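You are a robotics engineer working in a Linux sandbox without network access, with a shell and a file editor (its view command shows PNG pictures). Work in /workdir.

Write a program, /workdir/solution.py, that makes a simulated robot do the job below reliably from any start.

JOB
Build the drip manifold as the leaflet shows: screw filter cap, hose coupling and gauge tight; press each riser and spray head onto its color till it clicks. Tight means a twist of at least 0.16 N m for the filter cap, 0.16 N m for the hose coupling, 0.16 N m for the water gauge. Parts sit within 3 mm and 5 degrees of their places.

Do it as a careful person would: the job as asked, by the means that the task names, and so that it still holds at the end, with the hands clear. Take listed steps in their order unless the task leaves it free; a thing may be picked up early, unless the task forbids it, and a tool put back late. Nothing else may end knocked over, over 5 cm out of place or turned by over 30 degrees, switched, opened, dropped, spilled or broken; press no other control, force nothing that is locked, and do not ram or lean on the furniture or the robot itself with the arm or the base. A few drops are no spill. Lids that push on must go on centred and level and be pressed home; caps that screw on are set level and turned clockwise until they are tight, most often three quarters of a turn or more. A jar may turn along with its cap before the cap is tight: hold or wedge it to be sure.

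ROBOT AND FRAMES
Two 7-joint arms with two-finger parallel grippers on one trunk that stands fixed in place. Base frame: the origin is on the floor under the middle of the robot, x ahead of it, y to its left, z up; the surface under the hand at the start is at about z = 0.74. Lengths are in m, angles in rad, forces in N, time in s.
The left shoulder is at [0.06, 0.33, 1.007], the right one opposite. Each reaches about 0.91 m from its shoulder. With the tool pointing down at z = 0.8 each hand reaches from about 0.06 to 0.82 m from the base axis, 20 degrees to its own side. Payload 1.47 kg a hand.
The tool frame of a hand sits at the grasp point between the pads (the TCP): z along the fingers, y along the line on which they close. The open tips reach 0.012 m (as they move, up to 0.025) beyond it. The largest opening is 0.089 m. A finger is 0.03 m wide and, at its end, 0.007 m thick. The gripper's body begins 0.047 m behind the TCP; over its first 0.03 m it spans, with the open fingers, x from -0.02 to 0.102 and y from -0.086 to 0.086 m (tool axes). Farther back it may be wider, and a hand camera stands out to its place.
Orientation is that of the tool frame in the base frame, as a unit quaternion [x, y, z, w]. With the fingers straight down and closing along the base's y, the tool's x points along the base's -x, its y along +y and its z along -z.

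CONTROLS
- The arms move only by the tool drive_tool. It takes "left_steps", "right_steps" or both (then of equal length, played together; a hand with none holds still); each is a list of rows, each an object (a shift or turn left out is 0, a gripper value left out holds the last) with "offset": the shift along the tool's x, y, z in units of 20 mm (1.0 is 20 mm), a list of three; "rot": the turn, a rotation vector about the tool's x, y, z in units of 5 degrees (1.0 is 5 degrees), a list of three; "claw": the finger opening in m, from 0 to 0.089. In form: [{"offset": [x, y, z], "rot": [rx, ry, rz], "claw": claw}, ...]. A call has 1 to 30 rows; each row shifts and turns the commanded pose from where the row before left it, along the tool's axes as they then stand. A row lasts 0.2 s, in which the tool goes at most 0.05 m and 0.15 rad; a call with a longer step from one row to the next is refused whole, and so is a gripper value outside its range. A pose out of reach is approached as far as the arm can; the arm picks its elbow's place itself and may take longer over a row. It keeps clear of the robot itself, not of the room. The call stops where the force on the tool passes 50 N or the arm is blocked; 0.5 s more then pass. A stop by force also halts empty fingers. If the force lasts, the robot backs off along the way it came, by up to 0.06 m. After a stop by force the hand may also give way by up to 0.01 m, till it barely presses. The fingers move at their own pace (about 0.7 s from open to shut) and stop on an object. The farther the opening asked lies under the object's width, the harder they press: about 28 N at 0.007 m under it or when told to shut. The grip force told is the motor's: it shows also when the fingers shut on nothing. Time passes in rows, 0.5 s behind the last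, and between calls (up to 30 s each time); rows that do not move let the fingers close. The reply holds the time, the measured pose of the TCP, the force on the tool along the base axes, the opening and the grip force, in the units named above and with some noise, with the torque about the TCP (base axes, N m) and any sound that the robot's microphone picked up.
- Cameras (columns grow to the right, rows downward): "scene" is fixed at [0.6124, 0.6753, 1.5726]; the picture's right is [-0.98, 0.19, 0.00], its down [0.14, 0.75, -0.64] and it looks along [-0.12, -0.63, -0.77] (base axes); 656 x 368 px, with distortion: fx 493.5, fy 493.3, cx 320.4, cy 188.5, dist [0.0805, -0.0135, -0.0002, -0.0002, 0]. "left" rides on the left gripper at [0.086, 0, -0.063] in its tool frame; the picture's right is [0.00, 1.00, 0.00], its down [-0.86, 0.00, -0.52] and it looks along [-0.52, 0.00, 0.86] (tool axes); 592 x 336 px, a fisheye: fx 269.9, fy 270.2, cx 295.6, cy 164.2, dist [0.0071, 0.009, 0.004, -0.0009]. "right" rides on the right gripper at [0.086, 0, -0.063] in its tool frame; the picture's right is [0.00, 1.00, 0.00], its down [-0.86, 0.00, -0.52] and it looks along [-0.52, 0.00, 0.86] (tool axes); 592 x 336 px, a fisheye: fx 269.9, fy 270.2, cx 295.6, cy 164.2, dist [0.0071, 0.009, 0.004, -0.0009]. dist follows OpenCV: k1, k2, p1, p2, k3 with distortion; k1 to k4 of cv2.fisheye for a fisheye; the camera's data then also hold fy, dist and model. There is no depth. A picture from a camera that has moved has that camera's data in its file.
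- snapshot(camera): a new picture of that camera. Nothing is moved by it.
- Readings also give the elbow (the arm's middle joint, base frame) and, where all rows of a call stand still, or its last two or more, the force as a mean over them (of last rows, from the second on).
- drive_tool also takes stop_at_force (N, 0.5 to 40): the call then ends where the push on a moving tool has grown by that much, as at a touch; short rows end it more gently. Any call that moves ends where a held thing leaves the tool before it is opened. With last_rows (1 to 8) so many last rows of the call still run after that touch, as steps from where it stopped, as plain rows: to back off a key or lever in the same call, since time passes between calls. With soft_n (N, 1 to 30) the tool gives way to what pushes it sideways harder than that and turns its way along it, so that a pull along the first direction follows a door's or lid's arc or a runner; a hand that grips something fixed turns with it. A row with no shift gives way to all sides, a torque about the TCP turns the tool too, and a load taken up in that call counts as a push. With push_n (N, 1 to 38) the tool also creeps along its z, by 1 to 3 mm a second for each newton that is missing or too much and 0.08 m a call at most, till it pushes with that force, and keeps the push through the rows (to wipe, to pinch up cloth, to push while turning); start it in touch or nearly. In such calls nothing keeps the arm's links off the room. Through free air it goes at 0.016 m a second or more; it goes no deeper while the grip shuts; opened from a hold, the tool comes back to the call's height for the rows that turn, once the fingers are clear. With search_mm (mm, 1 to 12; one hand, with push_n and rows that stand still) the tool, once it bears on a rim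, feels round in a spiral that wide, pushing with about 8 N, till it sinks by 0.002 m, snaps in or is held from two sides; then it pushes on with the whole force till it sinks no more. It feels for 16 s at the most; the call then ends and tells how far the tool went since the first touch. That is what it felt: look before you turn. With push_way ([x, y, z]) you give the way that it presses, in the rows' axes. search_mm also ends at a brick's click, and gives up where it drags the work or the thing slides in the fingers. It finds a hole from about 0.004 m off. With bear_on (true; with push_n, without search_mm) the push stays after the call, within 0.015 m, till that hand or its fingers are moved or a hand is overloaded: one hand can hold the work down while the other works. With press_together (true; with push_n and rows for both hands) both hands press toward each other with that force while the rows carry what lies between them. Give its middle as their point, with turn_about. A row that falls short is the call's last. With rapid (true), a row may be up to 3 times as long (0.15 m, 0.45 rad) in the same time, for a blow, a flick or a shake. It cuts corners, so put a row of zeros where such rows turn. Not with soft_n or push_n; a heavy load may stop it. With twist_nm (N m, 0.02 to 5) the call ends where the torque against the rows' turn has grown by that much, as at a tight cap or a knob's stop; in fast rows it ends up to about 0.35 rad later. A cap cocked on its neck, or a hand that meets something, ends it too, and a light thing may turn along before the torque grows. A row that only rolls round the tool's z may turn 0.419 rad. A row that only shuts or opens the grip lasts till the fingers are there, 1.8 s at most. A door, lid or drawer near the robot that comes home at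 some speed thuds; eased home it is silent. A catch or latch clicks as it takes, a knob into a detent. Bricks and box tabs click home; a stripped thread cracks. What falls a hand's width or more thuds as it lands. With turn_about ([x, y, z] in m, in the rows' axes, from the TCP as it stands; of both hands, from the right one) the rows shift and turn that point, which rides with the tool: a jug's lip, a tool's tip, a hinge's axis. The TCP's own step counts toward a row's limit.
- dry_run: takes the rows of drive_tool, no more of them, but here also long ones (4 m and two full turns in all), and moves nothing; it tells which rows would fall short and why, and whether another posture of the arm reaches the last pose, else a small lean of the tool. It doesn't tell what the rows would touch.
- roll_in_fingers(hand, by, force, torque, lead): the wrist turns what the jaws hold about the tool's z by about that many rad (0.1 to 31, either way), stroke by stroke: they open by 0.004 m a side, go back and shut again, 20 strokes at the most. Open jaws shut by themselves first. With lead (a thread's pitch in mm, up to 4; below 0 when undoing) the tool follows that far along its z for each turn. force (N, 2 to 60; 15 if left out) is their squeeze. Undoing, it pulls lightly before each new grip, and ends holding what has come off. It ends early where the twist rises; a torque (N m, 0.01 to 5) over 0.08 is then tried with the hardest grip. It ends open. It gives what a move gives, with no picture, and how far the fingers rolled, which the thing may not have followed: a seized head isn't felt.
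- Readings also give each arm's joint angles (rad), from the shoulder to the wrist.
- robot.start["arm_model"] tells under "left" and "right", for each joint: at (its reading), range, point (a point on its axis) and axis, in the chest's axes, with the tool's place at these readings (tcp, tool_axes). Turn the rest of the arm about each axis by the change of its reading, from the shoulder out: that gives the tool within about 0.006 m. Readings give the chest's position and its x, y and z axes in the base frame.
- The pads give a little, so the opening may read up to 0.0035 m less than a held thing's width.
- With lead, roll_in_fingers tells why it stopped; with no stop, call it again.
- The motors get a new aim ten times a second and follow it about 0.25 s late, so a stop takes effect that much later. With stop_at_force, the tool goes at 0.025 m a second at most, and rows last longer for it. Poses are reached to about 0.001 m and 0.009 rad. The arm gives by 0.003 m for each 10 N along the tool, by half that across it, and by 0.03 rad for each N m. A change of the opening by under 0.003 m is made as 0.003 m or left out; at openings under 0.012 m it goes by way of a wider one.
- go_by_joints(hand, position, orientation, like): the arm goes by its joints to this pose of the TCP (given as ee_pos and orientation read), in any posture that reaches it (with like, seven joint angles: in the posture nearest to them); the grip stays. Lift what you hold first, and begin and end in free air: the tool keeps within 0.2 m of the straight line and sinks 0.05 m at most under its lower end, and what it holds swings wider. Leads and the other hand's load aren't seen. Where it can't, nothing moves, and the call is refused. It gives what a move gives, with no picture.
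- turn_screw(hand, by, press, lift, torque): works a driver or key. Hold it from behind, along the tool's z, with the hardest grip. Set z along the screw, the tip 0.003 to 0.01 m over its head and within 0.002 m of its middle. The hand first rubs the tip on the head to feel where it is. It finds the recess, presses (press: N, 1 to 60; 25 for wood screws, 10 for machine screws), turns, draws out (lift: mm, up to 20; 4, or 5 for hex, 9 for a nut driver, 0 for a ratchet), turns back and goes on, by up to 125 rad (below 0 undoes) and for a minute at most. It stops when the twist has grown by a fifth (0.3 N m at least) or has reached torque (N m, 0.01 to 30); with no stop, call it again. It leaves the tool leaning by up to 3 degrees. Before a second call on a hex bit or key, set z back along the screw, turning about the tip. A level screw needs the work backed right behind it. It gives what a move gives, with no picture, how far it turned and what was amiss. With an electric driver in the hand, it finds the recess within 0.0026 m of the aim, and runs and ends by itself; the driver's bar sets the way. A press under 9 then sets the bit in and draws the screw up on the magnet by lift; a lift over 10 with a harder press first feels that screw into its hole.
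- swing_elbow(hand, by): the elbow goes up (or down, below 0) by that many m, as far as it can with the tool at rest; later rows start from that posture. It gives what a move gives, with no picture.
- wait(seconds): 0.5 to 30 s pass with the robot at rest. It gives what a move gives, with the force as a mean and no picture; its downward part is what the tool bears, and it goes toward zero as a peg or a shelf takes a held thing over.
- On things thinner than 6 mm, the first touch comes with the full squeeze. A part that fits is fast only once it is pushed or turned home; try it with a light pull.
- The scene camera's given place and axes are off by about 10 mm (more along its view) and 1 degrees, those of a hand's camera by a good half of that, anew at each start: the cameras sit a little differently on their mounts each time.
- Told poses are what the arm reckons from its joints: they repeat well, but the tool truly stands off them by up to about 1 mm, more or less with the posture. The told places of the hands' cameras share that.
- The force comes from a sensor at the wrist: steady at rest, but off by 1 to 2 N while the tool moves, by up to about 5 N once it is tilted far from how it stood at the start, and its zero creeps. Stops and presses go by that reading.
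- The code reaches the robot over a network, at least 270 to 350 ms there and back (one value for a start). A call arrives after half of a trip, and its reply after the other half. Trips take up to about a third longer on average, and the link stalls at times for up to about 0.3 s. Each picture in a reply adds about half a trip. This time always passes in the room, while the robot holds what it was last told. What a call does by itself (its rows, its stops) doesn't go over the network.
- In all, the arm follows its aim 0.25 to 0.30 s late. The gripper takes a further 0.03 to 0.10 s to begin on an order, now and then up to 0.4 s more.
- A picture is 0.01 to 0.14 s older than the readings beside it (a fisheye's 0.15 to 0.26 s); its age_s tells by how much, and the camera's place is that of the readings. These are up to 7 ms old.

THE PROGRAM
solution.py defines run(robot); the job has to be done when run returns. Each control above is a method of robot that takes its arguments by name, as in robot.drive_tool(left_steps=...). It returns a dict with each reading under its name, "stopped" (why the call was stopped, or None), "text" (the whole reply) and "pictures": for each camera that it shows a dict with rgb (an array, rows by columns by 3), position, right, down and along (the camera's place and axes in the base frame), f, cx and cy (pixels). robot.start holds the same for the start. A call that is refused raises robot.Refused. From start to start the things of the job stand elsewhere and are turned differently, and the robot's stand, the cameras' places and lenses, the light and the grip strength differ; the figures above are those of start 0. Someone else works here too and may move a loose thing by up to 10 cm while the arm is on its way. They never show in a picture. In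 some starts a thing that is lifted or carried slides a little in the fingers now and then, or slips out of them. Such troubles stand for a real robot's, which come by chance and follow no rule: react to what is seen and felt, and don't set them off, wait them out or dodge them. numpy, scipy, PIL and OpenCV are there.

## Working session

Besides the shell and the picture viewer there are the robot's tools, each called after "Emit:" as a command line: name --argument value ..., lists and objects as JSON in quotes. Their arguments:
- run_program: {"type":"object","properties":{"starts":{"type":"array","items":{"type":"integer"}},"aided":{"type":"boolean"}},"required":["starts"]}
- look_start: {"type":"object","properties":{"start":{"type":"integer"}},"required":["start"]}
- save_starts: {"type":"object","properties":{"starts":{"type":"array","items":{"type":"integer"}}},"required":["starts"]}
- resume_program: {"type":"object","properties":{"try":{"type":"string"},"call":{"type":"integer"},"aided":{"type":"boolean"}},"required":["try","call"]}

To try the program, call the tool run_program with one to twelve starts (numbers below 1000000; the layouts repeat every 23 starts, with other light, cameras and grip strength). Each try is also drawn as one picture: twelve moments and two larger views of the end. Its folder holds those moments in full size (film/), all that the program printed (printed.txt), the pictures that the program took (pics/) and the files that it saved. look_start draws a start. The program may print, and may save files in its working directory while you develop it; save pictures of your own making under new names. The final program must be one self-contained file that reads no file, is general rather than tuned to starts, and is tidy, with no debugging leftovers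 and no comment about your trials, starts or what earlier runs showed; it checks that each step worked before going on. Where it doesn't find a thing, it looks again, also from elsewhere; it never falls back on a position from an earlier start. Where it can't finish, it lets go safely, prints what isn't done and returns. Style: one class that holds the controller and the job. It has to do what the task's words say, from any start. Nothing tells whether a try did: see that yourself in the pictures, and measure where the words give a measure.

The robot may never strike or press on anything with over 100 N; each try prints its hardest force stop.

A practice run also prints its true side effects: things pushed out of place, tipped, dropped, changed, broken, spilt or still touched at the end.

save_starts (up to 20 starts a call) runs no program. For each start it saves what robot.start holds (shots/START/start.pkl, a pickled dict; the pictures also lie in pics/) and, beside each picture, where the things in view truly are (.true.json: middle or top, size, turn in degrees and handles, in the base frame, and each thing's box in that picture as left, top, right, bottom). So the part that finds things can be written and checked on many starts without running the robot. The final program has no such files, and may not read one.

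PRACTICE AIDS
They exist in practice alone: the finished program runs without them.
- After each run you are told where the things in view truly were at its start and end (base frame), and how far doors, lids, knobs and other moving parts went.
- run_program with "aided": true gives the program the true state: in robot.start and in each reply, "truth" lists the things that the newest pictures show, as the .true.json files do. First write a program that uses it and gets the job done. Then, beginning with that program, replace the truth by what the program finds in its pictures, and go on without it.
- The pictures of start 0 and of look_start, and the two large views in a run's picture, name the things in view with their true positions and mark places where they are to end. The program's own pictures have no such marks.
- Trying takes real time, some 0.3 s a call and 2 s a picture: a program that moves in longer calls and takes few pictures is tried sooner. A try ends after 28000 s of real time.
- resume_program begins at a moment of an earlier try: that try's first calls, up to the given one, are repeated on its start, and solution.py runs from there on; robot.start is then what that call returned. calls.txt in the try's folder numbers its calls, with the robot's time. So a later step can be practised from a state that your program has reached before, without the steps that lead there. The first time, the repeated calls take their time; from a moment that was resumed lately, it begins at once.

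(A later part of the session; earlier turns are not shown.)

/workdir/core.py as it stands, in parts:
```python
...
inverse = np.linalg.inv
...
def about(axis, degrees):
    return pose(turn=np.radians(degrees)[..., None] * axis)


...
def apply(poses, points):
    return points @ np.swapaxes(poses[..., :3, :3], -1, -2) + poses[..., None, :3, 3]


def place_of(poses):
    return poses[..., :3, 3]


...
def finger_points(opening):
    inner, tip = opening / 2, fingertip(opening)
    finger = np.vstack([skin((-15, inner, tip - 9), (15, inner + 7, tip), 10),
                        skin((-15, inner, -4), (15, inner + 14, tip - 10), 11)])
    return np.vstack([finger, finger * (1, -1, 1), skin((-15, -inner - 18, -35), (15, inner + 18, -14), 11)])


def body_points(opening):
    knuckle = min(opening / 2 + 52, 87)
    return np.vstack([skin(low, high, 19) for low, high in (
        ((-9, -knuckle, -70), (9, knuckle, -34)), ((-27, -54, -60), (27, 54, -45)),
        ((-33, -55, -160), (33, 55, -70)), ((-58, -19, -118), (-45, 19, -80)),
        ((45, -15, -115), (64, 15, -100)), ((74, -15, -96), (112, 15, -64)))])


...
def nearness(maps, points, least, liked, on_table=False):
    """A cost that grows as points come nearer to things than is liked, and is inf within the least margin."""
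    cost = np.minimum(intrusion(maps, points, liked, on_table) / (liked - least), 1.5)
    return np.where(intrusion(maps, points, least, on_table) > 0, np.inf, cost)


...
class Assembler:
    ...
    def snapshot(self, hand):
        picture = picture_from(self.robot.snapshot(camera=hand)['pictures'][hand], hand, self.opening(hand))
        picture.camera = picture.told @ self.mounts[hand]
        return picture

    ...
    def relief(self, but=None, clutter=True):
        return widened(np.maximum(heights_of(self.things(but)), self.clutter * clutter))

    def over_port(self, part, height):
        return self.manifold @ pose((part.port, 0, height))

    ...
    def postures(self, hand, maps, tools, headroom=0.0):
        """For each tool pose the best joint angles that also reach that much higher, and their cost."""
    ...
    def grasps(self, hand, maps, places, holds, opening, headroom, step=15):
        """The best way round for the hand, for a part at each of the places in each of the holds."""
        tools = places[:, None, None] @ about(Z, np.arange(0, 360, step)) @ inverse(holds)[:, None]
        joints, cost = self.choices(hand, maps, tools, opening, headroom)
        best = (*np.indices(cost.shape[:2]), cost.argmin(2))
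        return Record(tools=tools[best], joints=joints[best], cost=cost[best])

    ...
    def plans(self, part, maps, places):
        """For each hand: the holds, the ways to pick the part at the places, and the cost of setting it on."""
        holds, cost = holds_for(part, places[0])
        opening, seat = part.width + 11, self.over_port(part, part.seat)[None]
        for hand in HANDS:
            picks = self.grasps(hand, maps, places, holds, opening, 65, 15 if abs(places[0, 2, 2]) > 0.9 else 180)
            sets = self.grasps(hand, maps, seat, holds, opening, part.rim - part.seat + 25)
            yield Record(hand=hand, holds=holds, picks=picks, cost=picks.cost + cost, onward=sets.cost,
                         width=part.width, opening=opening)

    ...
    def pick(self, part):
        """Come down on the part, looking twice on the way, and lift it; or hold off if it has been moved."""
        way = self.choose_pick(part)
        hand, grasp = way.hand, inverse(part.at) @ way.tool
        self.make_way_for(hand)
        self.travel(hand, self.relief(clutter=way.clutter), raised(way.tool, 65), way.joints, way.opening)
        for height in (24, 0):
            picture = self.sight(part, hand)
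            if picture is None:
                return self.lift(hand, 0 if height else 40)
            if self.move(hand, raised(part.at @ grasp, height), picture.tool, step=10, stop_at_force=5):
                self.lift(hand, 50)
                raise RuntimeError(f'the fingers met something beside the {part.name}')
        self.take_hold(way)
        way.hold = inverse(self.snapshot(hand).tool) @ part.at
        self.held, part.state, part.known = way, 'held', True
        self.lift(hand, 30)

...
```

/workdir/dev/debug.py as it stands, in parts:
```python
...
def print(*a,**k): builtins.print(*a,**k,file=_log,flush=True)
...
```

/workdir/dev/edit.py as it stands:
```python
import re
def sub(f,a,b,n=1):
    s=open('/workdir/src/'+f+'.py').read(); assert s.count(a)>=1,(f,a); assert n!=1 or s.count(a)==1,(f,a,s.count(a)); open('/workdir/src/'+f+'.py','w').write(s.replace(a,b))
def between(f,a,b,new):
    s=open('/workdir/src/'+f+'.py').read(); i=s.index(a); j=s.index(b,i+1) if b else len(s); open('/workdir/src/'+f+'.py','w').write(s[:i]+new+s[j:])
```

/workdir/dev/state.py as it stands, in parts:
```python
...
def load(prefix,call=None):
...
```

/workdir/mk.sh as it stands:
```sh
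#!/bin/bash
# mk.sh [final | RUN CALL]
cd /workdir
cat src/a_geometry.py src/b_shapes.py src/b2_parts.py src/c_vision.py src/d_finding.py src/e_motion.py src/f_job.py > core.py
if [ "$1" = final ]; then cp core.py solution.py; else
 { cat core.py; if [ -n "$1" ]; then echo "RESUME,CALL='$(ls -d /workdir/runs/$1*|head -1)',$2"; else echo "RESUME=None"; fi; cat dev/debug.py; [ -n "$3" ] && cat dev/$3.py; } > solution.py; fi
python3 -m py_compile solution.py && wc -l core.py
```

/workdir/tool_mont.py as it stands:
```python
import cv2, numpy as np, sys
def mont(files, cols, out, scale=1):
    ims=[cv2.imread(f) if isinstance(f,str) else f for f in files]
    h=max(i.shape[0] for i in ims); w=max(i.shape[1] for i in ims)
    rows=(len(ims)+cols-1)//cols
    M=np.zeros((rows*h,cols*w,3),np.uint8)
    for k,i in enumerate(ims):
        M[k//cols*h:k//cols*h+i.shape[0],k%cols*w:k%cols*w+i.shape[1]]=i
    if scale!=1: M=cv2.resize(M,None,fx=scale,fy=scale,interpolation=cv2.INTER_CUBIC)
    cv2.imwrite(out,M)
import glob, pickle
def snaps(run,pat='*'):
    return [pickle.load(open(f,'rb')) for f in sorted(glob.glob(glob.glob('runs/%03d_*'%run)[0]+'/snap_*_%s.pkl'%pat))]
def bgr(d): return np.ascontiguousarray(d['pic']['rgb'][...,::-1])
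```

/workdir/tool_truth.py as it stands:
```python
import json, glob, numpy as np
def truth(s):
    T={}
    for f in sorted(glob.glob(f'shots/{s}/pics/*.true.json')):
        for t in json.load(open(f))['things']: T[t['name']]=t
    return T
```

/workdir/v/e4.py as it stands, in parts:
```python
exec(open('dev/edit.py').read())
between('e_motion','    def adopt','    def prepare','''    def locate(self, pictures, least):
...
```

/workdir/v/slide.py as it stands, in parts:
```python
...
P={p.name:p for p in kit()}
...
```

Emit:
resume_program --try "030_start32" --call 628 --aided true

```text
start 32: the program ran to its end; ended at 1401 s after 144 calls; force stops 0; side effects: none; picture: runs/032_start32/film.png
truly, at the start (base frame, m): drip manifold middle [0.702, -0.006, 0.78], turned -92.0 degrees; filter screen middle [0.723, 0.244, 0.763], turned 81.0 degrees; filter cap middle [0.718, 0.35, 0.754], turned -179.0 degrees; hose coupling middle [0.623, 0.324, 0.753], turned -163.0 degrees; water gauge middle [0.592, 0.199, 0.759], turned -19.0 degrees; red riser middle [0.594, -0.157, 0.748], turned -102.0 degrees; red spray head middle [0.595, -0.317, 0.748], turned 70.0 degrees; yellow riser middle [0.737, -0.254, 0.787], turned -95.0 degrees; yellow spray head middle [0.59, 0.05, 0.748], turned -128.0 degrees; green riser middle [0.576, -0.239, 0.795], turned -95.0 degrees; green spray head middle [0.875, -0.268, 0.748], turned 105.0 degrees; blue riser middle [0.683, -0.249, 0.802], turned -95.0 degrees; blue spray head middle [0.536, 0.067, 0.748], turned 27.0 degrees; gauge block middle [0.605, 0.12, 0.748], turned -90.0 degrees; riser block middle [0.656, -0.247, 0.749], turned -95.0 degrees; thumb nut middle [0.59, 0.463, 0.747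], turned -90.0 degrees
truly, at the end (base frame, m): drip manifold middle [0.704, -0.004, 0.78], turned -93.0 degrees; filter cap middle [0.709, 0.081, 0.824], turned 154.0 degrees; hose coupling middle [0.712, 0.146, 0.822], turned 109.0 degrees; water gauge middle [0.705, 0.011, 0.813], turned 26.0 degrees; red riser middle [0.702, -0.044, 0.823], turned -172.0 degrees; red spray head middle [0.702, -0.044, 0.858], turned 146.0 degrees; yellow riser middle [0.7, -0.081, 0.831], turned -34.0 degrees; yellow spray head middle [0.7, -0.081, 0.873], turned -153.0 degrees; green riser middle [0.699, -0.118, 0.838], turned -36.0 degrees; green spray head middle [0.699, -0.118, 0.888], turned 118.0 degrees; blue riser middle [0.697, -0.155, 0.846], turned -66.0 degrees; blue spray head middle [0.697, -0.155, 0.903], turned -93.0 degrees; end cap middle [0.57, 0.55, 0.747], turned -90.0 degrees; thumb nut middle [0.59, 0.463, 0.747], turned -90.0 degrees
Setback: the green spray head is not where it was.
The manifold is built.
END t 1400.5 cpu 12 rss 117
```

```bash
cd /workdir && W=170 ./lg 032_start32 | grep -v "refit" | grep -v "^[0-9]* [lr] [0-9]* t " | cut -c1-170 | head -70
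```

```text
== green spray head lost call 628 t 1167.6 cpu 1
631 TRUE man [704. -4.] -93.0 TRUE part [706. -116. 152.] 136.0 46
== green spray head loose call 631 t 1170.7 cpu 1
 pick right width 16.6 11 slant 65 direct False clutter True z [0.32 0.07 -0.95] [0.76 0.53 -0.55 1.49 0.31 0.87 -0.06]
635 TRUE man [704. -4.] -93.0 TRUE part [706. -116. 152.] 136.0 46
 confirm 0.66 [707.57 -114.51 153.34] moved [0.7 -0.37 0.] axis [0.7 0.15 0.69] 1.0
636 r 5 {'saf': 5} t 1179.4 [702.4 -116.5 195.] F [-0.1 -0.5 0.1] w 27.6
637 TRUE man [704. -4.] -93.0 TRUE part [706. -116. 152.] 136.0 46
 confirm 0.73 [707.35 -114.52 153.34] moved [-0.22 -0. 0.] axis [0.7 0.16 0.69] 1.0
638 r 4 {'saf': 5} t 1182.0 [702.3 -115.3 170.8] F [0. -0.5 0.1] w 27.6
640 TRUE man [704. -4.] -93.0 TRUE part [706. -116. 152.] 136.0 46
== green spray head held call 641 t 1185.2 cpu 2
 place [544. -56. 8.3] [0.5 0.87 0.] z [-0.21 -0.37 -0.91]
645 r 8 {'saf': 3} t 1194.5 [548.5 -48.3 30.4] F [0.6 -0.8 0.7] w 16.8 q -0.578 ["stopped in row 6 (right hand): the force on the tool changed by as much as was asked; th
== green spray head loose call 647 t 1197.4 cpu 4
 pick left width 16.6 11 slant -90 direct True clutter True z [0. 0. -1.] [0.68 0.64 0. 1.53 -0. 0.97 -1.41]
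652 TRUE man [704. -4.] -93.0 TRUE part [535. -63. 8.] 142.0 90
 confirm 0.31 [537.3 -60.22 8.3] moved [-6.7 -4.22 -0.] axis [-0.64 -0.77 0.] -0.985
 search green spray head 0.77 (array([534.56, -63.48, 8.3]), array([0.61, 0.79, 0.]))
Setback: the green spray head is not where it was.
== green spray head loose call 652 t 1208.5 cpu 4
 pick left width 16.6 11 slant -90 direct True clutter True z [0. 0. -1.] [0.83 0.64 -0.16 1.55 0.12 0.96 -1.6]
655 TRUE man [704. -4.] -93.0 TRUE part [535. -63. 8.] 142.0 90
 confirm 0.76 [534.59 -63.41 8.3] moved [0.03 0.08 -0.] axis [0.6 0.8 0.] 1.0
656 l 6 {'saf': 5} t 1214.6 [531.5 -66.6 51.2] F [0.7 1. -0.7] w 27.6
657 TRUE man [704. -4.] -93.0 TRUE part [535. -63. 8.] 142.0 90
 confirm 0.70 [534.21 -63.42 8.3] moved [-0.38 -0.01 -0.] axis [0.61 0.79 0.] 1.0
658 l 4 {'saf': 5} t 1217.2 [531. -66.7 27.1] F [0.7 1. -0.5] w 27.6
660 TRUE man [704. -4.] -93.0 TRUE part [534. -63. 8.] 142.0 90
== green spray head held call 661 t 1220.6 cpu 5
 place [580. -8. 8.3] [0.5 0.87 0.] z [0. 0. -1.]
665 l 8 {'saf': 3} t 1227.9 [578.3 -12.1 27.2] F [0.7 0.9 -0.4] w 16.4 q -1.606 ["stopped in row 6 (left hand): the force on the tool changed by as much as was asked; the
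== green spray head loose call 667 t 1230.9 cpu 6
 pick left width 16.6 11 slant -90 direct True clutter True z [0. 0. -1.] [0.72 0.66 -0.18 1.53 0.13 0.97 -1.59]
669 TRUE man [704. -4.] -93.0 TRUE part [581. -8. 8.] 150.0 90
 confirm 0.76 [580.5 -8.7 8.3] moved [0.5 -0.7 -0.] axis [0.5 0.87 0.] 1.0
670 l 6 {'saf': 5} t 1235.5 [577.7 -12. 51.3] F [0.7 0.7 -0.8] w 27.6
671 TRUE man [704. -4.] -93.0 TRUE part [581. -8. 8.] 150.0 90
 confirm 0.72 [580.52 -8.8 8.3] moved [0.02 -0.1 -0.] axis [0.5 0.86 0.] 1.0
672 l 4 {'saf': 5} t 1238.0 [578.2 -12.1 26.5] F [0.6 1.1 -1.] w 27.6
674 TRUE man [704. -4.] -93.0 TRUE part [581. -8. 8.] 150.0 90
== green spray head held call 675 t 1241.2 cpu 6
 place [580. -8. 8.3] [0.5 0.87 0.] z [-0. 0. -1.]
679 l 8 {'saf': 3} t 1247.4 [578.1 -12.1 27.7] F [0.8 0.9 -0.6] w 16.4 q -1.592 ["stopped in row 6 (left hand): the force on the tool changed by as much as was asked; the
== green spray head loose call 681 t 1250.3 cpu 7
 pick left width 16.6 11 slant -90 direct True clutter True z [0. 0. -1.] [0.71 0.65 -0.16 1.53 0.12 0.97 -1.58]
683 TRUE man [704. -4.] -93.0 TRUE part [579. -9. 8.] 150.0 90
 confirm 0.75 [579.19 -9.59 8.3] moved [-0.81 -1.59 -0.] axis [0.48 0.88 0.] 1.0
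684 l 5 {'saf': 5} t 1254.9 [576.8 -12.7 51.4] F [0.5 0.9 -0.8] w 27.2
685 TRUE man [704. -4.] -93.0 TRUE part [579. -9. 8.] 150.0 90
 confirm 0.71 [578.72 -9.56 8.3] moved [-0.47 0.03 -0.] axis [0.5 0.86 0.] 1.0
686 l 4 {'saf': 5} t 1257.5 [576.1 -12.9 27.1] F [0.5 0.9 -0.8] w 27.2
688 TRUE man [704. -4.] -93.0 TRUE part [579. -9. 8.] 149.0 90
== green spray head held call 689 t 1260.8 cpu 8
 place [580. -8. 8.3] [0.5 0.87 0.] z [-0. 0. -1.]
693 l 8 {'saf': 3} t 1267.2 [578.9 -11.9 27.1] F [0.5 0.8 0.] w 16.4 q -1.587 ["stopped in row 6 (left hand): the force on the tool changed by as much as was asked; the c
== green spray head loose call 695 t 1270.1 cpu 9
 pick left width 16.6 11 slant -90 direct True clutter True z [0. 0. -1.] [0.7 0.65 -0.14 1.53 0.11 0.97 -1.57]
697 TRUE man [704. -4.] -93.0 TRUE part [582. -8. 8.] 150.0 90
 confirm 0.75 [581.56 -8.15 8.3] moved [1.56 -0.15 -0.] axis [0.49 0.87 0.] 1.0
698 l 6 {'saf': 5} t 1274.7 [577.7 -11.5 50.8] F [0.8 0.8 -0.7] w 27.6
699 TRUE man [704. -4.] -93.0 TRUE part [582. -8. 8.] 150.0 90
 confirm 0.71 [581.21 -8.49 8.3] moved [-0.35 -0.34 -0.] axis [0.49 0.87 0.] 1.0
700 l 4 {'saf': 5} t 1277.2 [578.5 -11.9 27.5] F [0.7 0.8 -0.7] w 27.6
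702 TRUE man [704. -4.] -93.0 TRUE part [581. -8. 8.] 150.0 90
== green spray head held call 703 t 1280.5 cpu 9
706 TRUE man [704. -4.] -93.0 TRUE part [700. -115. 181.] 118.0 1
 hold [0.6 0.33 0.33 0.31] [0. 0.91 0.] 0.0 true-old [-0.99 0.48 0.02] tilt 0 1
707 l 4 {'saf': 4} t 1288.8 [681.5 -121.5 157.8] F [0.7 1.1 -0.4] w 16.4
708 TRUE man [704. -4.] -93.0 TRUE part [701. -118. 163.] 118.0 1
```

```bash
cd /workdir && cat > v/dir.py <<'E'
exec(open('dev/state.py').read())
for call in (661,675,689,703):
    A=load('032_start32',call); h=A.held; part=A.P[h.part.name]; maps=A.relief()
    tools=A.over_port(part,part.seat)@about(Z,np.arange(0,360,15))@inverse(h.hold)
    f=nearness(maps, apply(tools, finger_points(h.opening)), 2, 6, True); b=nearness(maps, apply(tools, body_points(h.opening)), 6, 16)
    j,p=A.postures(h.hand,maps,tools,28.5)
    print(call,place_of(h.hold),h.hold[:3,2]); 
    for k in range(24):
        if np.isfinite([f[k],b[k],p[k]]).sum()>=2: print('  ',k,tools[k,:3,2],f[k].round(2),b[k].round(2),p[k].round(2),j[k])
E
./py v/dir.py; for r in runs/029_* runs/030_*; do awk -v r=$r '/ pick .*direct True/{d=1} / pick .*direct False/{d=0} /^   place/{if(d)n++} END{if(n)print r,n}' $r/log.txt; done
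```

```text
661 [ 6.16 -0.06 18.08] [-1.    0.01  0.  ]
   5 [ 0.95 -0.31  0.  ] inf 0.0 0.65 [ 1.21  0.86 -0.63  1.62 -2.49  0.7  -0.03]
   6 [ 1.   -0.05  0.  ] inf 0.0 0.32 [ 1.18  0.89 -0.52  1.52 -2.    0.8  -0.46]
   7 [0.98 0.21 0.  ] inf 0.0 0.29 [ 0.79  0.96  0.14  1.32 -1.98  1.28 -0.83]
   8 [0.89 0.46 0.  ] inf 0.0 0.99 [ 0.88  1.24  0.14  0.84 -1.77  1.49 -1.07]
675 [ 6.21  0.18 18.09] [-1. -0.  0.]
   5 [ 0.95 -0.31  0.  ] inf 0.0 0.64 [ 1.21  0.86 -0.63  1.62 -2.48  0.7  -0.03]
   6 [ 1.   -0.05  0.  ] inf 0.0 0.32 [ 1.18  0.89 -0.52  1.52 -2.    0.8  -0.45]
   7 [0.98 0.21 0.  ] inf 0.0 0.29 [ 0.79  0.96  0.14  1.32 -1.98  1.28 -0.83]
   8 [0.89 0.46 0.  ] inf 0.0 1.0 [ 0.88  1.24  0.14  0.84 -1.77  1.49 -1.06]
689 [ 6.29  0.08 18.33] [-1.  0.  0.]
   5 [ 0.95 -0.3   0.  ] inf 0.0 0.63 [ 1.2   0.86 -0.62  1.62 -2.48  0.71 -0.04]
   6 [ 1.   -0.05  0.  ] inf 0.0 0.32 [ 1.18  0.89 -0.52  1.52 -1.99  0.8  -0.46]
   7 [0.98 0.21 0.  ] inf 0.0 0.29 [ 0.8   0.96  0.14  1.32 -1.97  1.28 -0.84]
   8 [0.89 0.46 0.  ] inf 0.0 1.01 [ 0.88  1.25  0.14  0.83 -1.77  1.49 -1.07]
703 [ 5.89 -0.4  18.75] [-1. -0.  0.]
   5 [ 0.95 -0.3   0.  ] inf 0.0 0.65 [ 1.21  0.85 -0.62  1.63 -2.49  0.71 -0.03]
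   6 [ 1.   -0.05  0.  ] inf 0.0 0.32 [ 1.18  0.89 -0.52  1.52 -2.    0.8  -0.45]
   7 [0.98 0.21 0.  ] 1.5 0.0 0.29 [ 0.8   0.96  0.14  1.32 -1.98  1.28 -0.83]
   8 [0.89 0.46 0.  ] inf 0.0 0.98 [ 0.88  1.24  0.14  0.84 -1.77  1.49 -1.06]
runs/029_start17 1
runs/029_start47 1
runs/029_start53 1
runs/029_start72 1
runs/030_start31 1
runs/030_start33 1
```

```bash
cd /workdir && cat > v/e1.py <<'E'
exec(open('dev/edit.py').read())
sub('f_job',"sets = self.grasps(hand, maps, seat, holds, opening, part.rim - part.seat + 25)","sets = self.grasps(hand, maps, seat, holds, part.width + 9, part.rim - part.seat + 25)")
sub('f_job',"        way.hold = inverse(self.snapshot(hand).tool) @ part.at\n","        way.hold, way.opening = inverse(self.snapshot(hand).tool) @ part.at, way.width + 6\n")
E
./py v/e1.py && ./mk.sh && cat > v/sum.py <<'E'
import sys,glob,re
for r in sorted(glob.glob('runs/'+sys.argv[1]+'*'),key=lambda r:int(r.split('start')[1])):
    L=open(r+'/log.txt').read().split('\n'); out=[]
    for k,l in enumerate(L):
        m=re.match(r'== (\w+) spray head set call (\d+)',l)
        if m:
            j=k-1; feet=[]; click=''
            while not L[j].startswith('=='):
                if L[j].startswith('      foot'): feet.insert(0,L[j].split(']')[0].split()[-1].strip('['))
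                if 'snap' in L[j] and 'heard' in L[j]: click='CLICK'
                j-=1
            t=[x for x in L[k:k+25] if 'TRUE part' in x][:1]
            out.append('%s %s %s %s'%(m[1][0],'/'.join('%.1f'%float(f) for f in feet),click,'z%s t%s'%(t[0].split('TRUE part')[1].split(']')[0].split()[-1].strip('.'),t[0].split()[-1]) if t else '?'))
    print(r[5:],' | '.join(out))
E
```

```text
1759 core.py
```

Emit:
run_program --starts '[26,28,30,40,42,43,44,45,48,49,60]' --aided true

```text
start 26: the program ran to its end; ended at 1359 s after 754 calls; force stops 0; side effects: none; picture: runs/033_start26/film.png
truly, at the start (base frame, m): drip manifold middle [0.599, -0.044, 0.78], turned -90.0 degrees; filter screen middle [0.561, 0.215, 0.763], turned 60.0 degrees; filter cap middle [0.666, 0.287, 0.754], turned 108.0 degrees; hose coupling middle [0.504, 0.292, 0.753], turned 138.0 degrees; water gauge middle [0.41, 0.149, 0.759], turned -114.0 degrees; red riser middle [0.448, -0.336, 0.748], turned -151.0 degrees; red spray head middle [0.43, 0.088, 0.748], turned -85.0 degrees; yellow riser middle [0.681, -0.292, 0.787], turned -80.0 degrees; yellow spray head middle [0.487, -0.134, 0.748], turned 54.0 degrees; green riser middle [0.521, -0.32, 0.795], turned -80.0 degrees; green spray head middle [0.768, -0.365, 0.748], turned -19.0 degrees; blue riser middle [0.628, -0.301, 0.802], turned -80.0 degrees; blue spray head middle [0.481, 0.011, 0.748], turned -137.0 degrees; gauge block middle [0.505, 0.07, 0.748], turned -90.0 degrees; riser block middle [0.601, -0.306, 0.749], turned -80.0 degrees; thumb nut middle [0.49, 0.413, 0.747], turned -90.0 degrees
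truly, at the end (base frame, m): drip manifold middle [0.595, -0.03, 0.78], turned -93.0 degrees; filter cap middle [0.599, 0.055, 0.824], turned 96.0 degrees; hose coupling middle [0.602, 0.12, 0.822], turned 63.0 degrees; water gauge middle [0.596, -0.015, 0.813], turned -96.0 degrees; red riser middle [0.593, -0.07, 0.823], turned 150.0 degrees; red spray head middle [0.593, -0.07, 0.858], turned 147.0 degrees; yellow riser middle [0.591, -0.107, 0.831], turned -70.0 degrees; yellow spray head middle [0.591, -0.107, 0.873], turned -168.0 degrees; green riser middle [0.589, -0.144, 0.838], turned -44.0 degrees; green spray head middle [0.589, -0.144, 0.888], turned 163.0 degrees; blue riser middle [0.588, -0.181, 0.846], turned -69.0 degrees; blue spray head middle [0.588, -0.181, 0.903], turned 29.0 degrees
r cap is not where it was.
Setback: the filter cap is not where it was.
Setback: the filter cap does not go onto its port.
Setback: the filter cap is not where it was.
Setback: the filter cap is not where it was.
Setback: the filter cap is not where it was.
Setback: the filter cap is not where it was.
Setback: the water gauge slipped from the fingers.
Setback: the water gauge is not where it was.
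Setback: the blue spray head is not on its port.
The manifold is built.
END t 1358.5 cpu 68 rss 147

start 28: the program ran to its end; ended at 1009 s after 547 calls; force stops 0; side effects: none; picture: runs/033_start28/film.png
truly, at the start (base frame, m): drip manifold middle [0.639, 0.129, 0.78], turned -91.0 degrees; filter screen middle [0.535, 0.14, 0.763], turned 92.0 degrees; filter cap middle [0.479, 0.374, 0.754], turned -48.0 degrees; hose coupling middle [0.478, 0.301, 0.753], turned 69.0 degrees; water gauge middle [0.673, 0.365, 0.759], turned 167.0 degrees; red riser middle [0.751, -0.191, 0.748], turned -106.0 degrees; red spray head middle [0.529, 0.041, 0.748], turned 67.0 degrees; yellow riser middle [0.651, -0.147, 0.787], turned -90.0 degrees; yellow spray head middle [0.527, -0.071, 0.748], turned 26.0 degrees; green riser middle [0.489, -0.147, 0.795], turned -90.0 degrees; green spray head middle [0.463, 0.098, 0.748], turned -8.0 degrees; blue riser middle [0.597, -0.147, 0.802], turned -90.0 degrees; blue spray head middle [0.717, -0.144, 0.748], turned -96.0 degrees; riser block middle [0.57, -0.147, 0.749], turned -90.0 degrees; gauge block middle [0.505, 0.22, 0.748], turned -90.0 degrees
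truly, at the end (base frame, m): drip manifold middle [0.639, 0.131, 0.78], turned -91.0 degrees; filter cap middle [0.641, 0.216, 0.824], turned -86.0 degrees; hose coupling middle [0.642, 0.281, 0.822], turned 141.0 degrees; water gauge middle [0.64, 0.146, 0.813], turned 150.0 degrees; red riser middle [0.639, 0.091, 0.823], turned 150.0 degrees; red spray head middle [0.639, 0.091, 0.858], turned 164.0 degrees; yellow riser middle [0.638, 0.054, 0.831], turned -60.0 degrees; yellow spray head middle [0.638, 0.054, 0.873], turned -166.0 degrees; green riser middle [0.638, 0.017, 0.838], turned 79.0 degrees; green spray head middle [0.638, 0.017, 0.888], turned -165.0 degrees; blue riser middle [0.637, -0.02, 0.846], turned -60.0 degrees; blue spray head middle [0.637, -0.02, 0.903], turned 164.0 degrees
Setback: the filter cap is not where it was.
Setback: the green riser slipped from the fingers.
The manifold is built.
END t 1008.9 cpu 43 rss 147

start 30: the program ran to its end; ended at 1216 s after 647 calls; force stops 0; side effects: none; picture: runs/033_start30/film.png
truly, at the start (base frame, m): drip manifold middle [0.632, -0.085, 0.78], turned -90.0 degrees; filter screen middle [0.533, 0.187, 0.763], turned 167.0 degrees; filter cap middle [0.436, -0.076, 0.754], turned -110.0 degrees; hose coupling middle [0.469, 0.145, 0.753], turned -40.0 degrees; water gauge middle [0.496, 0.262, 0.759], turned -163.0 degrees; red riser middle [0.542, -0.311, 0.748], turned -86.0 degrees; red spray head middle [0.67, 0.155, 0.748], turned -35.0 degrees; yellow riser middle [0.619, -0.367, 0.787], turned -84.0 degrees; yellow spray head middle [0.503, -0.11, 0.748], turned 75.0 degrees; green riser middle [0.458, -0.382, 0.795], turned -84.0 degrees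; green spray head middle [0.682, -0.349, 0.748], turned -121.0 degrees; blue riser middle [0.566, -0.372, 0.802], turned -84.0 degrees; blue spray head middle [0.789, -0.332, 0.748], turned 67.0 degrees; gauge block middle [0.505, 0.02, 0.748], turned -90.0 degrees; riser block middle [0.539, -0.374, 0.749], turned -84.0 degrees; thumb nut middle [0.49, 0.363, 0.747], turned -90.0 degrees
truly, at the end (base frame, m): drip manifold middle [0.631, -0.079, 0.78], turned -90.0 degrees; filter cap middle [0.631, 0.006, 0.824], turned -49.0 degrees; hose coupling middle [0.632, 0.071, 0.822], turned 133.0 degrees; water gauge middle [0.631, -0.064, 0.813], turned -150.0 degrees; red riser middle [0.631, -0.119, 0.823], turned -145.0 degrees; red spray head middle [0.631, -0.119, 0.858], turned -147.0 degrees; yellow riser middle [0.631, -0.156, 0.831], turned -81.0 degrees; yellow spray head middle [0.631, -0.156, 0.873], turned -165.0 degrees; green riser middle [0.63, -0.193, 0.838], turned -38.0 degrees; green spray head middle [0.63, -0.194, 0.888], turned 179.0 degrees; blue riser middle [0.63, -0.23, 0.846], turned -7.0 degrees; blue spray head middle [0.63, -0.23, 0.903], turned -180.0 degrees; riser block middle [0.538, -0.375, 0.749], turned -84.0 degrees
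Setback: the filter screen is not where it was.
Setback: the hose coupling is not on its port.
Setback: the blue spray head slipped from the fingers.
The manifold is built.
END t 1215.9 cpu 53 rss 147

start 40: the program ran to its end; ended at 1059 s after 577 calls; force stops 0; side effects: none; picture: runs/033_start40/film.png
truly, at the start (base frame, m): drip manifold middle [0.634, 0.024, 0.78], turned -92.0 degrees; filter screen middle [0.433, 0.294, 0.763], turned -134.0 degrees; filter cap middle [0.543, 0.407, 0.754], turned -74.0 degrees; hose coupling middle [0.624, 0.326, 0.753], turned -179.0 degrees; water gauge middle [0.526, 0.273, 0.759], turned -82.0 degrees; red riser middle [0.809, -0.23, 0.748], turned -51.0 degrees; red spray head middle [0.537, 0.087, 0.748], turned 47.0 degrees; yellow riser middle [0.609, -0.218, 0.787], turned -94.0 degrees; yellow spray head middle [0.417, 0.161, 0.748], turned -116.0 degrees; green riser middle [0.448, -0.207, 0.795], turned -94.0 degrees; green spray head middle [0.477, -0.046, 0.748], turned 178.0 degrees; blue riser middle [0.555, -0.215, 0.802], turned -94.0 degrees; blue spray head middle [0.552, 0.019, 0.748], turned -83.0 degrees; riser block middle [0.528, -0.213, 0.749], turned -94.0 degrees; gauge block middle [0.505, 0.17, 0.748], turned -90.0 degrees; thumb nut middle [0.49, 0.513, 0.747], turned -90.0 degrees
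truly, at the end (base frame, m): drip manifold middle [0.633, 0.023, 0.78], turned -92.0 degrees; filter cap middle [0.636, 0.108, 0.824], turned -78.0 degrees; hose coupling middle [0.638, 0.173, 0.822], turned 84.0 degrees; water gauge middle [0.633, 0.038, 0.813], turned -74.0 degrees; red riser middle [0.631, -0.017, 0.823], turned -177.0 degrees; red spray head middle [0.631, -0.017, 0.858], turned 164.0 degrees; yellow riser middle [0.63, -0.054, 0.831], turned -92.0 degrees; yellow spray head middle [0.63, -0.054, 0.873], turned -165.0 degrees; green riser middle [0.629, -0.091, 0.838], turned -140.0 degrees; green spray head middle [0.628, -0.091, 0.888], turned -167.0 degrees; blue riser middle [0.627, -0.128, 0.846], turned -97.0 degrees; blue spray head middle [0.627, -0.128, 0.903], turned -3.0 degrees; thumb nut middle [0.49, 0.513, 0.747], turned -90.0 degrees; end cap middle [0.47, 0.6, 0.747], turned -90.0 degrees; thumb nut middle [0.56, 0.533, 0.747], turned -90.0 degrees; chain sprocket middle [0.548, 0.615, 0.749], turned -90.0 degrees
Setback: the blue spray head is not where it was.
The manifold is built.
END t 1059.3 cpu 46 rss 147

start 42: the program ran to its end; ended at 1649 s after 831 calls; force stops 0; side effects: wj dr head blue on the floor; picture: runs/033_start42/film.png
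truly, at the start (base frame, m): drip manifold middle [0.661, -0.112, 0.78], turned -92.0 degrees; filter screen middle [0.605, 0.132, 0.763], turned -26.0 degrees; filter cap middle [0.616, 0.276, 0.754], turned 28.0 degrees; hose coupling middle [0.494, 0.059, 0.753], turned 99.0 degrees; water gauge middle [0.51, 0.277, 0.759], turned 87.0 degrees; red riser middle [0.551, -0.16, 0.748], turned -147.0 degrees; red spray head middle [0.578, 0.08, 0.748], turned 40.0 degrees; yellow riser middle [0.683, -0.349, 0.787], turned -84.0 degrees; yellow spray head middle [0.657, 0.142, 0.748], turned 0.0 degrees; green riser middle [0.522, -0.367, 0.795], turned -84.0 degrees; green spray head middle [0.592, -0.43, 0.748], turned 48.0 degrees; blue riser middle [0.63, -0.355, 0.802], turned -84.0 degrees; blue spray head middle [0.49, -0.177, 0.748], turned -126.0 degrees; riser block middle [0.603, -0.358, 0.749], turned -84.0 degrees; gauge block middle [0.555, 0.02, 0.748], turned -90.0 degrees; thumb nut middle [0.54, 0.363, 0.747], turned -90.0 degrees
truly, at the end (base frame, m): drip manifold middle [0.662, -0.11, 0.78], turned -92.0 degrees; filter cap middle [0.664, -0.025, 0.824], turned -62.0 degrees; hose coupling middle [0.666, 0.04, 0.822], turned 99.0 degrees; water gauge middle [0.662, -0.095, 0.813], turned 161.0 degrees; yellow riser middle [0.659, -0.187, 0.831], turned -24.0 degrees; green riser middle [0.658, -0.224, 0.838], turned -74.0 degrees; blue riser middle [0.657, -0.261, 0.846], turned -74.0 degrees; blue spray head middle [0.39, -0.548, 0.008], turned 143.0 degrees; end cap middle [0.52, 0.45, 0.747], turned -90.0 degrees; thumb nut middle [0.54, 0.363, 0.747], turned -90.0 degrees; shaft bridge middle [0.525, 0.645, 0.745], turned -90.0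 degrees; chain sprocket middle [0.598, 0.465, 0.749], turned -90.0 degrees
y head is nowhere to be seen.
Setback: the blue spray head is nowhere to be seen.
Setback: the blue spray head is nowhere to be seen.
Setback: the blue spray head is nowhere to be seen.
Setback: the blue spray head is nowhere to be seen.
Setback: the blue spray head is nowhere to be seen.
Setback: the blue spray head is not where it was.
Setback: the blue spray head is nowhere to be seen.
Setback: the blue spray head is nowhere to be seen.
Not done: blue spray head.
END t 1648.9 cpu 185 rss 147

start 43: the program ran to its end; ended at 996 s after 539 calls; force stops 1, the hardest at 50 N; side effects: none; picture: runs/033_start43/film.png
truly, at the start (base frame, m): drip manifold middle [0.633, -0.068, 0.78], turned -91.0 degrees; filter screen middle [0.549, 0.166, 0.763], turned -105.0 degrees; filter cap middle [0.462, 0.158, 0.754], turned 40.0 degrees; hose coupling middle [0.62, 0.281, 0.753], turned -166.0 degrees; water gauge middle [0.466, 0.305, 0.759], turned -177.0 degrees; red riser middle [0.5, -0.227, 0.748], turned -102.0 degrees; red spray head middle [0.443, -0.034, 0.748], turned 83.0 degrees; yellow riser middle [0.651, -0.297, 0.787], turned -90.0 degrees; yellow spray head middle [0.485, -0.023, 0.748], turned -29.0 degrees; green riser middle [0.489, -0.297, 0.795], turned -90.0 degrees; green spray head middle [0.425, -0.321, 0.748], turned 9.0 degrees; blue riser middle [0.597, -0.297, 0.802], turned -90.0 degrees; blue spray head middle [0.475, -0.15, 0.748], turned -70.0 degrees; gauge block middle [0.505, 0.07, 0.748], turned -90.0 degrees; thumb nut middle [0.49, 0.413, 0.747], turned -90.0 degrees; riser block middle [0.57, -0.297, 0.749], turned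 -90.0 degrees
truly, at the end (base frame, m): drip manifold middle [0.634, -0.069, 0.78], turned -91.0 degrees; filter cap middle [0.635, 0.016, 0.824], turned 47.0 degrees; hose coupling middle [0.637, 0.081, 0.822], turned 97.0 degrees; water gauge middle [0.634, -0.054, 0.813], turned -119.0 degrees; red riser middle [0.633, -0.109, 0.823], turned 114.0 degrees; red spray head middle [0.633, -0.109, 0.858], turned -148.0 degrees; yellow riser middle [0.632, -0.146, 0.831], turned -46.0 degrees; yellow spray head middle [0.632, -0.146, 0.873], turned -166.0 degrees; green riser middle [0.632, -0.183, 0.838], turned -101.0 degrees; green spray head middle [0.631, -0.183, 0.888], turned 179.0 degrees; blue riser middle [0.631, -0.22, 0.846], turned -76.0 degrees; blue spray head middle [0.631, -0.22, 0.903], turned -76.0 degrees; chain sprocket middle [0.548, 0.515, 0.749], turned -90.0 degrees; thumb nut middle [0.56, 0.433, 0.747], turned -90.0 degrees
The manifold is built.
END t 995.5 cpu 43 rss 147

start 44: the program ran to its end; ended at 980 s after 552 calls; force stops 1, the hardest at 50 N; side effects: none; picture: runs/033_start44/film.png
truly, at the start (base frame, m): drip manifold middle [0.587, 0.115, 0.78], turned -91.0 degrees; filter screen middle [0.513, 0.513, 0.763], turned 141.0 degrees; filter cap middle [0.713, 0.397, 0.754], turned 93.0 degrees; hose coupling middle [0.383, 0.248, 0.753], turned -82.0 degrees; water gauge middle [0.449, 0.407, 0.759], turned 160.0 degrees; red riser middle [0.452, -0.024, 0.748], turned -165.0 degrees; red spray head middle [0.453, -0.208, 0.748], turned -65.0 degrees; yellow riser middle [0.595, -0.15, 0.787], turned -92.0 degrees; yellow spray head middle [0.385, 0.187, 0.748], turned 63.0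 degrees; green riser middle [0.433, -0.144, 0.795], turned -92.0 degrees; green spray head middle [0.438, 0.16, 0.748], turned -58.0 degrees; blue riser middle [0.541, -0.148, 0.802], turned -92.0 degrees; blue spray head middle [0.379, 0.118, 0.748], turned -76.0 degrees; riser block middle [0.514, -0.147, 0.749], turned -92.0 degrees; gauge block middle [0.455, 0.22, 0.748], turned -90.0 degrees; thumb nut middle [0.44, 0.563, 0.747], turned -90.0 degrees
truly, at the end (base frame, m): drip manifold middle [0.586, 0.116, 0.78], turned -91.0 degrees; filter cap middle [0.588, 0.201, 0.824], turned 127.0 degrees; hose coupling middle [0.589, 0.266, 0.822], turned 127.0 degrees; water gauge middle [0.586, 0.131, 0.813], turned -100.0 degrees; red riser middle [0.585, 0.076, 0.823], turned 152.0 degrees; red spray head middle [0.585, 0.076, 0.858], turned 148.0 degrees; yellow riser middle [0.584, 0.039, 0.831], turned -77.0 degrees; yellow spray head middle [0.584, 0.039, 0.873], turned -166.0 degrees; green riser middle [0.583, 0.002, 0.838], turned -137.0 degrees; green spray head middle [0.583, 0.002, 0.888], turned 178.0 degrees; blue riser middle [0.582, -0.035, 0.846], turned -108.0 degrees; blue spray head middle [0.582, -0.035, 0.903], turned 163.0 degrees; thumb nut middle [0.44, 0.563, 0.747], turned -90.0 degrees; end cap middle [0.42, 0.65, 0.747], turned -90.0 degrees; thumb nut middle [0.51, 0.583, 0.747], turned -90.0 degrees; chain sprocket middle [0.498, 0.665, 0.749], turned -90.0 degrees
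Setback: the hose coupling slipped from the fingers.
The manifold is built.
END t 980.2 cpu 40 rss 147

start 45: the program ran to its end; ended at 778 s after 400 calls; force stops 3, the hardest at 50 N; side effects: none; picture: runs/033_start45/film.png
truly, at the start (base frame, m): drip manifold middle [0.607, 0.13, 0.78], turned -94.0 degrees; filter screen middle [0.68, 0.36, 0.763], turned 96.0 degrees; filter cap middle [0.471, 0.366, 0.754], turned -111.0 degrees; hose coupling middle [0.503, 0.084, 0.753], turned 127.0 degrees; water gauge middle [0.684, 0.422, 0.759], turned -95.0 degrees; red riser middle [0.503, -0.022, 0.748], turned -42.0 degrees; red spray head middle [0.436, 0.11, 0.748], turned -54.0 degrees; yellow riser middle [0.687, -0.149, 0.787], turned -87.0 degrees; yellow spray head middle [0.556, 0.404, 0.748], turned 84.0 degrees; green riser middle [0.525, -0.157, 0.795], turned -87.0 degrees; green spray head middle [0.443, -0.174, 0.748], turned -33.0 degrees; blue riser middle [0.633, -0.152, 0.802], turned -87.0 degrees; blue spray head middle [0.563, -0.084, 0.748], turned 73.0 degrees; gauge block middle [0.505, 0.22, 0.748], turned -90.0 degrees; riser block middle [0.606, -0.153, 0.749], turned -87.0 degrees; manifold leaflet middle [0.786, 0.108, 0.873], turned -91.0 degrees
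truly, at the end (base frame, m): drip manifold middle [0.606, 0.132, 0.78], turned -94.0 degrees; filter cap middle [0.613, 0.216, 0.824], turned -110.0 degrees; hose coupling middle [0.617, 0.281, 0.822], turned 102.0 degrees; water gauge middle [0.607, 0.147, 0.813], turned -121.0 degrees; red riser middle [0.485, -0.064, 0.748], turned -93.0 degrees; red spray head middle [0.433, 0.109, 0.748], turned -144.0 degrees; yellow riser middle [0.687, -0.149, 0.787], turned -87.0 degrees; yellow spray head middle [0.556, 0.404, 0.748], turned 84.0 degrees; green riser middle [0.525, -0.157, 0.795], turned -87.0 degrees; green spray head middle [0.443, -0.174, 0.748], turned -33.0 degrees; blue riser middle [0.633, -0.152, 0.802], turned -87.0 degrees; blue spray head middle [0.563, -0.084, 0.748], turned 73.0 degrees
 the red riser slipped from the fingers.
Setback: the fingers missed the red riser.
Setback: the fingers missed the red riser.
Setback: the red riser is not where it was.
Setback: the fingers missed the red riser.
Setback: the fingers missed the red riser.
Setback: the fingers missed the red riser.
Setback: the fingers missed the red riser.
Not done: red riser, yellow riser, green riser, blue riser, red spray head, yellow spray head, green spray head, blue spray head.
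END t 777.8 cpu 39 rss 147

start 48: the program ran to its end; ended at 1327 s after 671 calls; force stops 1, the hardest at 50 N; side effects: none; picture: runs/033_start48/film.png
truly, at the start (base frame, m): drip manifold middle [0.57, 0.119, 0.78], turned -95.0 degrees; filter screen middle [0.601, 0.495, 0.763], turned -84.0 degrees; filter cap middle [0.687, 0.388, 0.754], turned 37.0 degrees; hose coupling middle [0.451, 0.292, 0.753], turned 112.0 degrees; water gauge middle [0.478, 0.381, 0.759], turned 178.0 degrees; red riser middle [0.444, 0.109, 0.748], turned -115.0 degrees; red spray head middle [0.48, 0.026, 0.748], turned -53.0 degrees; yellow riser middle [0.59, -0.117, 0.787], turned -91.0 degrees; yellow spray head middle [0.432, 0.035, 0.748], turned 160.0 degrees; green riser middle [0.428, -0.115, 0.795], turned -91.0 degrees; green spray head middle [0.386, -0.173, 0.748], turned 55.0 degrees; blue riser middle [0.536, -0.116, 0.802], turned -91.0 degrees; blue spray head middle [0.387, 0.191, 0.748], turned 26.0 degrees; riser block middle [0.509, -0.116, 0.749], turned -91.0 degrees; gauge block middle [0.455, 0.22, 0.748], turned -90.0 degrees; manifold leaflet middle [0.749, 0.115, 0.873], turned -90.0 degrees
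truly, at the end (base frame, m): drip manifold middle [0.57, 0.124, 0.78], turned -95.0 degrees; filter cap middle [0.578, 0.209, 0.824], turned 3.0 degrees; hose coupling middle [0.584, 0.274, 0.822], turned -145.0 degrees; water gauge middle [0.572, 0.139, 0.813], turned 177.0 degrees; red riser middle [0.566, 0.085, 0.823], turned 146.0 degrees; red spray head middle [0.566, 0.084, 0.858], turned 159.0 degrees; yellow riser middle [0.563, 0.048, 0.831], turned -84.0 degrees; yellow spray head middle [0.563, 0.048, 0.873], turned -171.0 degrees; green riser middle [0.559, 0.011, 0.838], turned -52.0 degrees; green spray head middle [0.559, 0.011, 0.888], turned -170.0 degrees; blue riser middle [0.556, -0.026, 0.846], turned -56.0 degrees; blue spray head middle [0.556, -0.026, 0.903], turned 159.0 degrees; thumb nut middle [0.44, 0.563, 0.747], turned -90.0 degrees; end cap middle [0.42, 0.65, 0.747], turned -90.0 degrees; thumb nut middle [0.51, 0.583, 0.747], turned -90.0 degrees; chain sprocket middle [0.498, 0.665, 0.749], turned -90.0 degrees
Setback: the hose coupling is not on its port.
Setback: the hose coupling does not run down its thread.
Setback: the hose coupling does not run down its thread.
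Setback: the hose coupling is not on its port.
Setback: the hose coupling does not run down its thread.
Setback: the hose coupling does not run down its thread.
Setback: the hose coupling does not run down its thread.
Setback: the hose coupling does not run down its thread.
The manifold is built.
END t 1326.6 cpu 43 rss 148

start 49: the program ran to its end; ended at 980 s after 520 calls; force stops 1, the hardest at 50 N; side effects: none; picture: runs/033_start49/film.png
truly, at the start (base frame, m): drip manifold middle [0.599, -0.044, 0.78], turned -90.0 degrees; filter screen middle [0.561, 0.215, 0.763], turned 60.0 degrees; filter cap middle [0.666, 0.287, 0.754], turned 108.0 degrees; hose coupling middle [0.504, 0.292, 0.753], turned 138.0 degrees; water gauge middle [0.41, 0.149, 0.759], turned -114.0 degrees; red riser middle [0.448, -0.336, 0.748], turned -151.0 degrees; red spray head middle [0.43, 0.088, 0.748], turned -85.0 degrees; yellow riser middle [0.681, -0.292, 0.787], turned -80.0 degrees; yellow spray head middle [0.487, -0.134, 0.748], turned 54.0 degrees; green riser middle [0.521, -0.32, 0.795], turned -80.0 degrees; green spray head middle [0.768, -0.365, 0.748], turned -19.0 degrees; blue riser middle [0.628, -0.301, 0.802], turned -80.0 degrees; blue spray head middle [0.481, 0.011, 0.748], turned -137.0 degrees; gauge block middle [0.505, 0.07, 0.748], turned -90.0 degrees; thumb nut middle [0.49, 0.413, 0.747], turned -90.0 degrees; riser block middle [0.601, -0.306, 0.749], turned -80.0 degrees
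truly, at the end (base frame, m): drip manifold middle [0.598, -0.041, 0.78], turned -90.0 degrees; filter cap middle [0.597, 0.044, 0.824], turned 79.0 degrees; water gauge middle [0.598, -0.026, 0.813], turned -124.0 degrees; red riser middle [0.598, -0.081, 0.823], turned 153.0 degrees; red spray head middle [0.598, -0.081, 0.858], turned 166.0 degrees; yellow riser middle [0.598, -0.118, 0.831], turned -63.0 degrees; yellow spray head middle [0.598, -0.118, 0.873], turned -164.0 degrees; green riser middle [0.599, -0.155, 0.838], turned -96.0 degrees; green spray head middle [0.598, -0.155, 0.888], turned 166.0 degrees; blue riser middle [0.599, -0.192, 0.846], turned -79.0 degrees; blue spray head middle [0.599, -0.192, 0.903], turned -90.0 degrees; thumb nut middle [0.49, 0.413, 0.747], turned -90.0 degrees
The manifold is built.
END t 979.5 cpu 42 rss 148

start 60: the program ran to its end; ended at 1121 s after 600 calls; force stops 0; side effects: none; picture: runs/033_start60/film.png
truly, at the start (base frame, m): drip manifold middle [0.632, -0.035, 0.78], turned -90.0 degrees; filter screen middle [0.549, 0.257, 0.763], turned 68.0 degrees; filter cap middle [0.639, 0.311, 0.754], turned 139.0 degrees; hose coupling middle [0.542, -0.074, 0.753], turned 174.0 degrees; water gauge middle [0.448, 0.291, 0.759], turned 4.0 degrees; red riser middle [0.48, -0.134, 0.748], turned -115.0 degrees; red spray head middle [0.53, -0.172, 0.748], turned 51.0 degrees; yellow riser middle [0.657, -0.332, 0.787], turned -95.0 degrees; yellow spray head middle [0.493, -0.088, 0.748], turned 9.0 degrees; green riser middle [0.496, -0.316, 0.795], turned -95.0 degrees; green spray head middle [0.796, -0.291, 0.748], turned -53.0 degrees; blue riser middle [0.603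, -0.327, 0.802], turned -95.0 degrees; blue spray head middle [0.598, 0.176, 0.748], turned 84.0 degrees; gauge block middle [0.505, 0.07, 0.748], turned -90.0 degrees; riser block middle [0.576, -0.324, 0.749], turned -95.0 degrees; thumb nut middle [0.49, 0.413, 0.747], turned -90.0 degrees
truly, at the end (base frame, m): drip manifold middle [0.632, -0.032, 0.78], turned -90.0 degrees; filter cap middle [0.632, 0.053, 0.824], turned 134.0 degrees; hose coupling middle [0.632, 0.118, 0.822], turned -111.0 degrees; water gauge middle [0.632, -0.017, 0.813], turned 55.0 degrees; red riser middle [0.632, -0.072, 0.823], turned -178.0 degrees; red spray head middle [0.632, -0.072, 0.858], turned 146.0 degrees; yellow riser middle [0.632, -0.109, 0.831], turned -87.0 degrees; yellow spray head middle [0.632, -0.109, 0.873], turned -164.0 degrees; green riser middle [0.632, -0.146, 0.838], turned -117.0 degrees; green spray head middle [0.632, -0.146, 0.888], turned -89.0 degrees; blue riser middle [0.632, -0.183, 0.846], turned -85.0 degrees; blue spray head middle [0.632, -0.183, 0.903], turned 179.0 degrees; thumb nut middle [0.49, 0.413, 0.747], turned -90.0 degrees; chain sprocket middle [0.548, 0.515, 0.749], turned -90.0 degrees; thumb nut middle [0.56, 0.433, 0.747], turned -90.0 degrees
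etback: the green spray head is not where it was.
Setback: there is no room to grasp the green spray head.
Setback: there is no room to grasp the green spray head.
Setback: there is no room to grasp the green spray head.
Setback: there is no room to grasp the green spray head.
Setback: there is no room to grasp the green spray head.
Setback: there is no room to grasp the green spray head.
Setback: there is no room to grasp the green spray head.
The manifold is built.
END t 1120.5 cpu 51 rss 147
```

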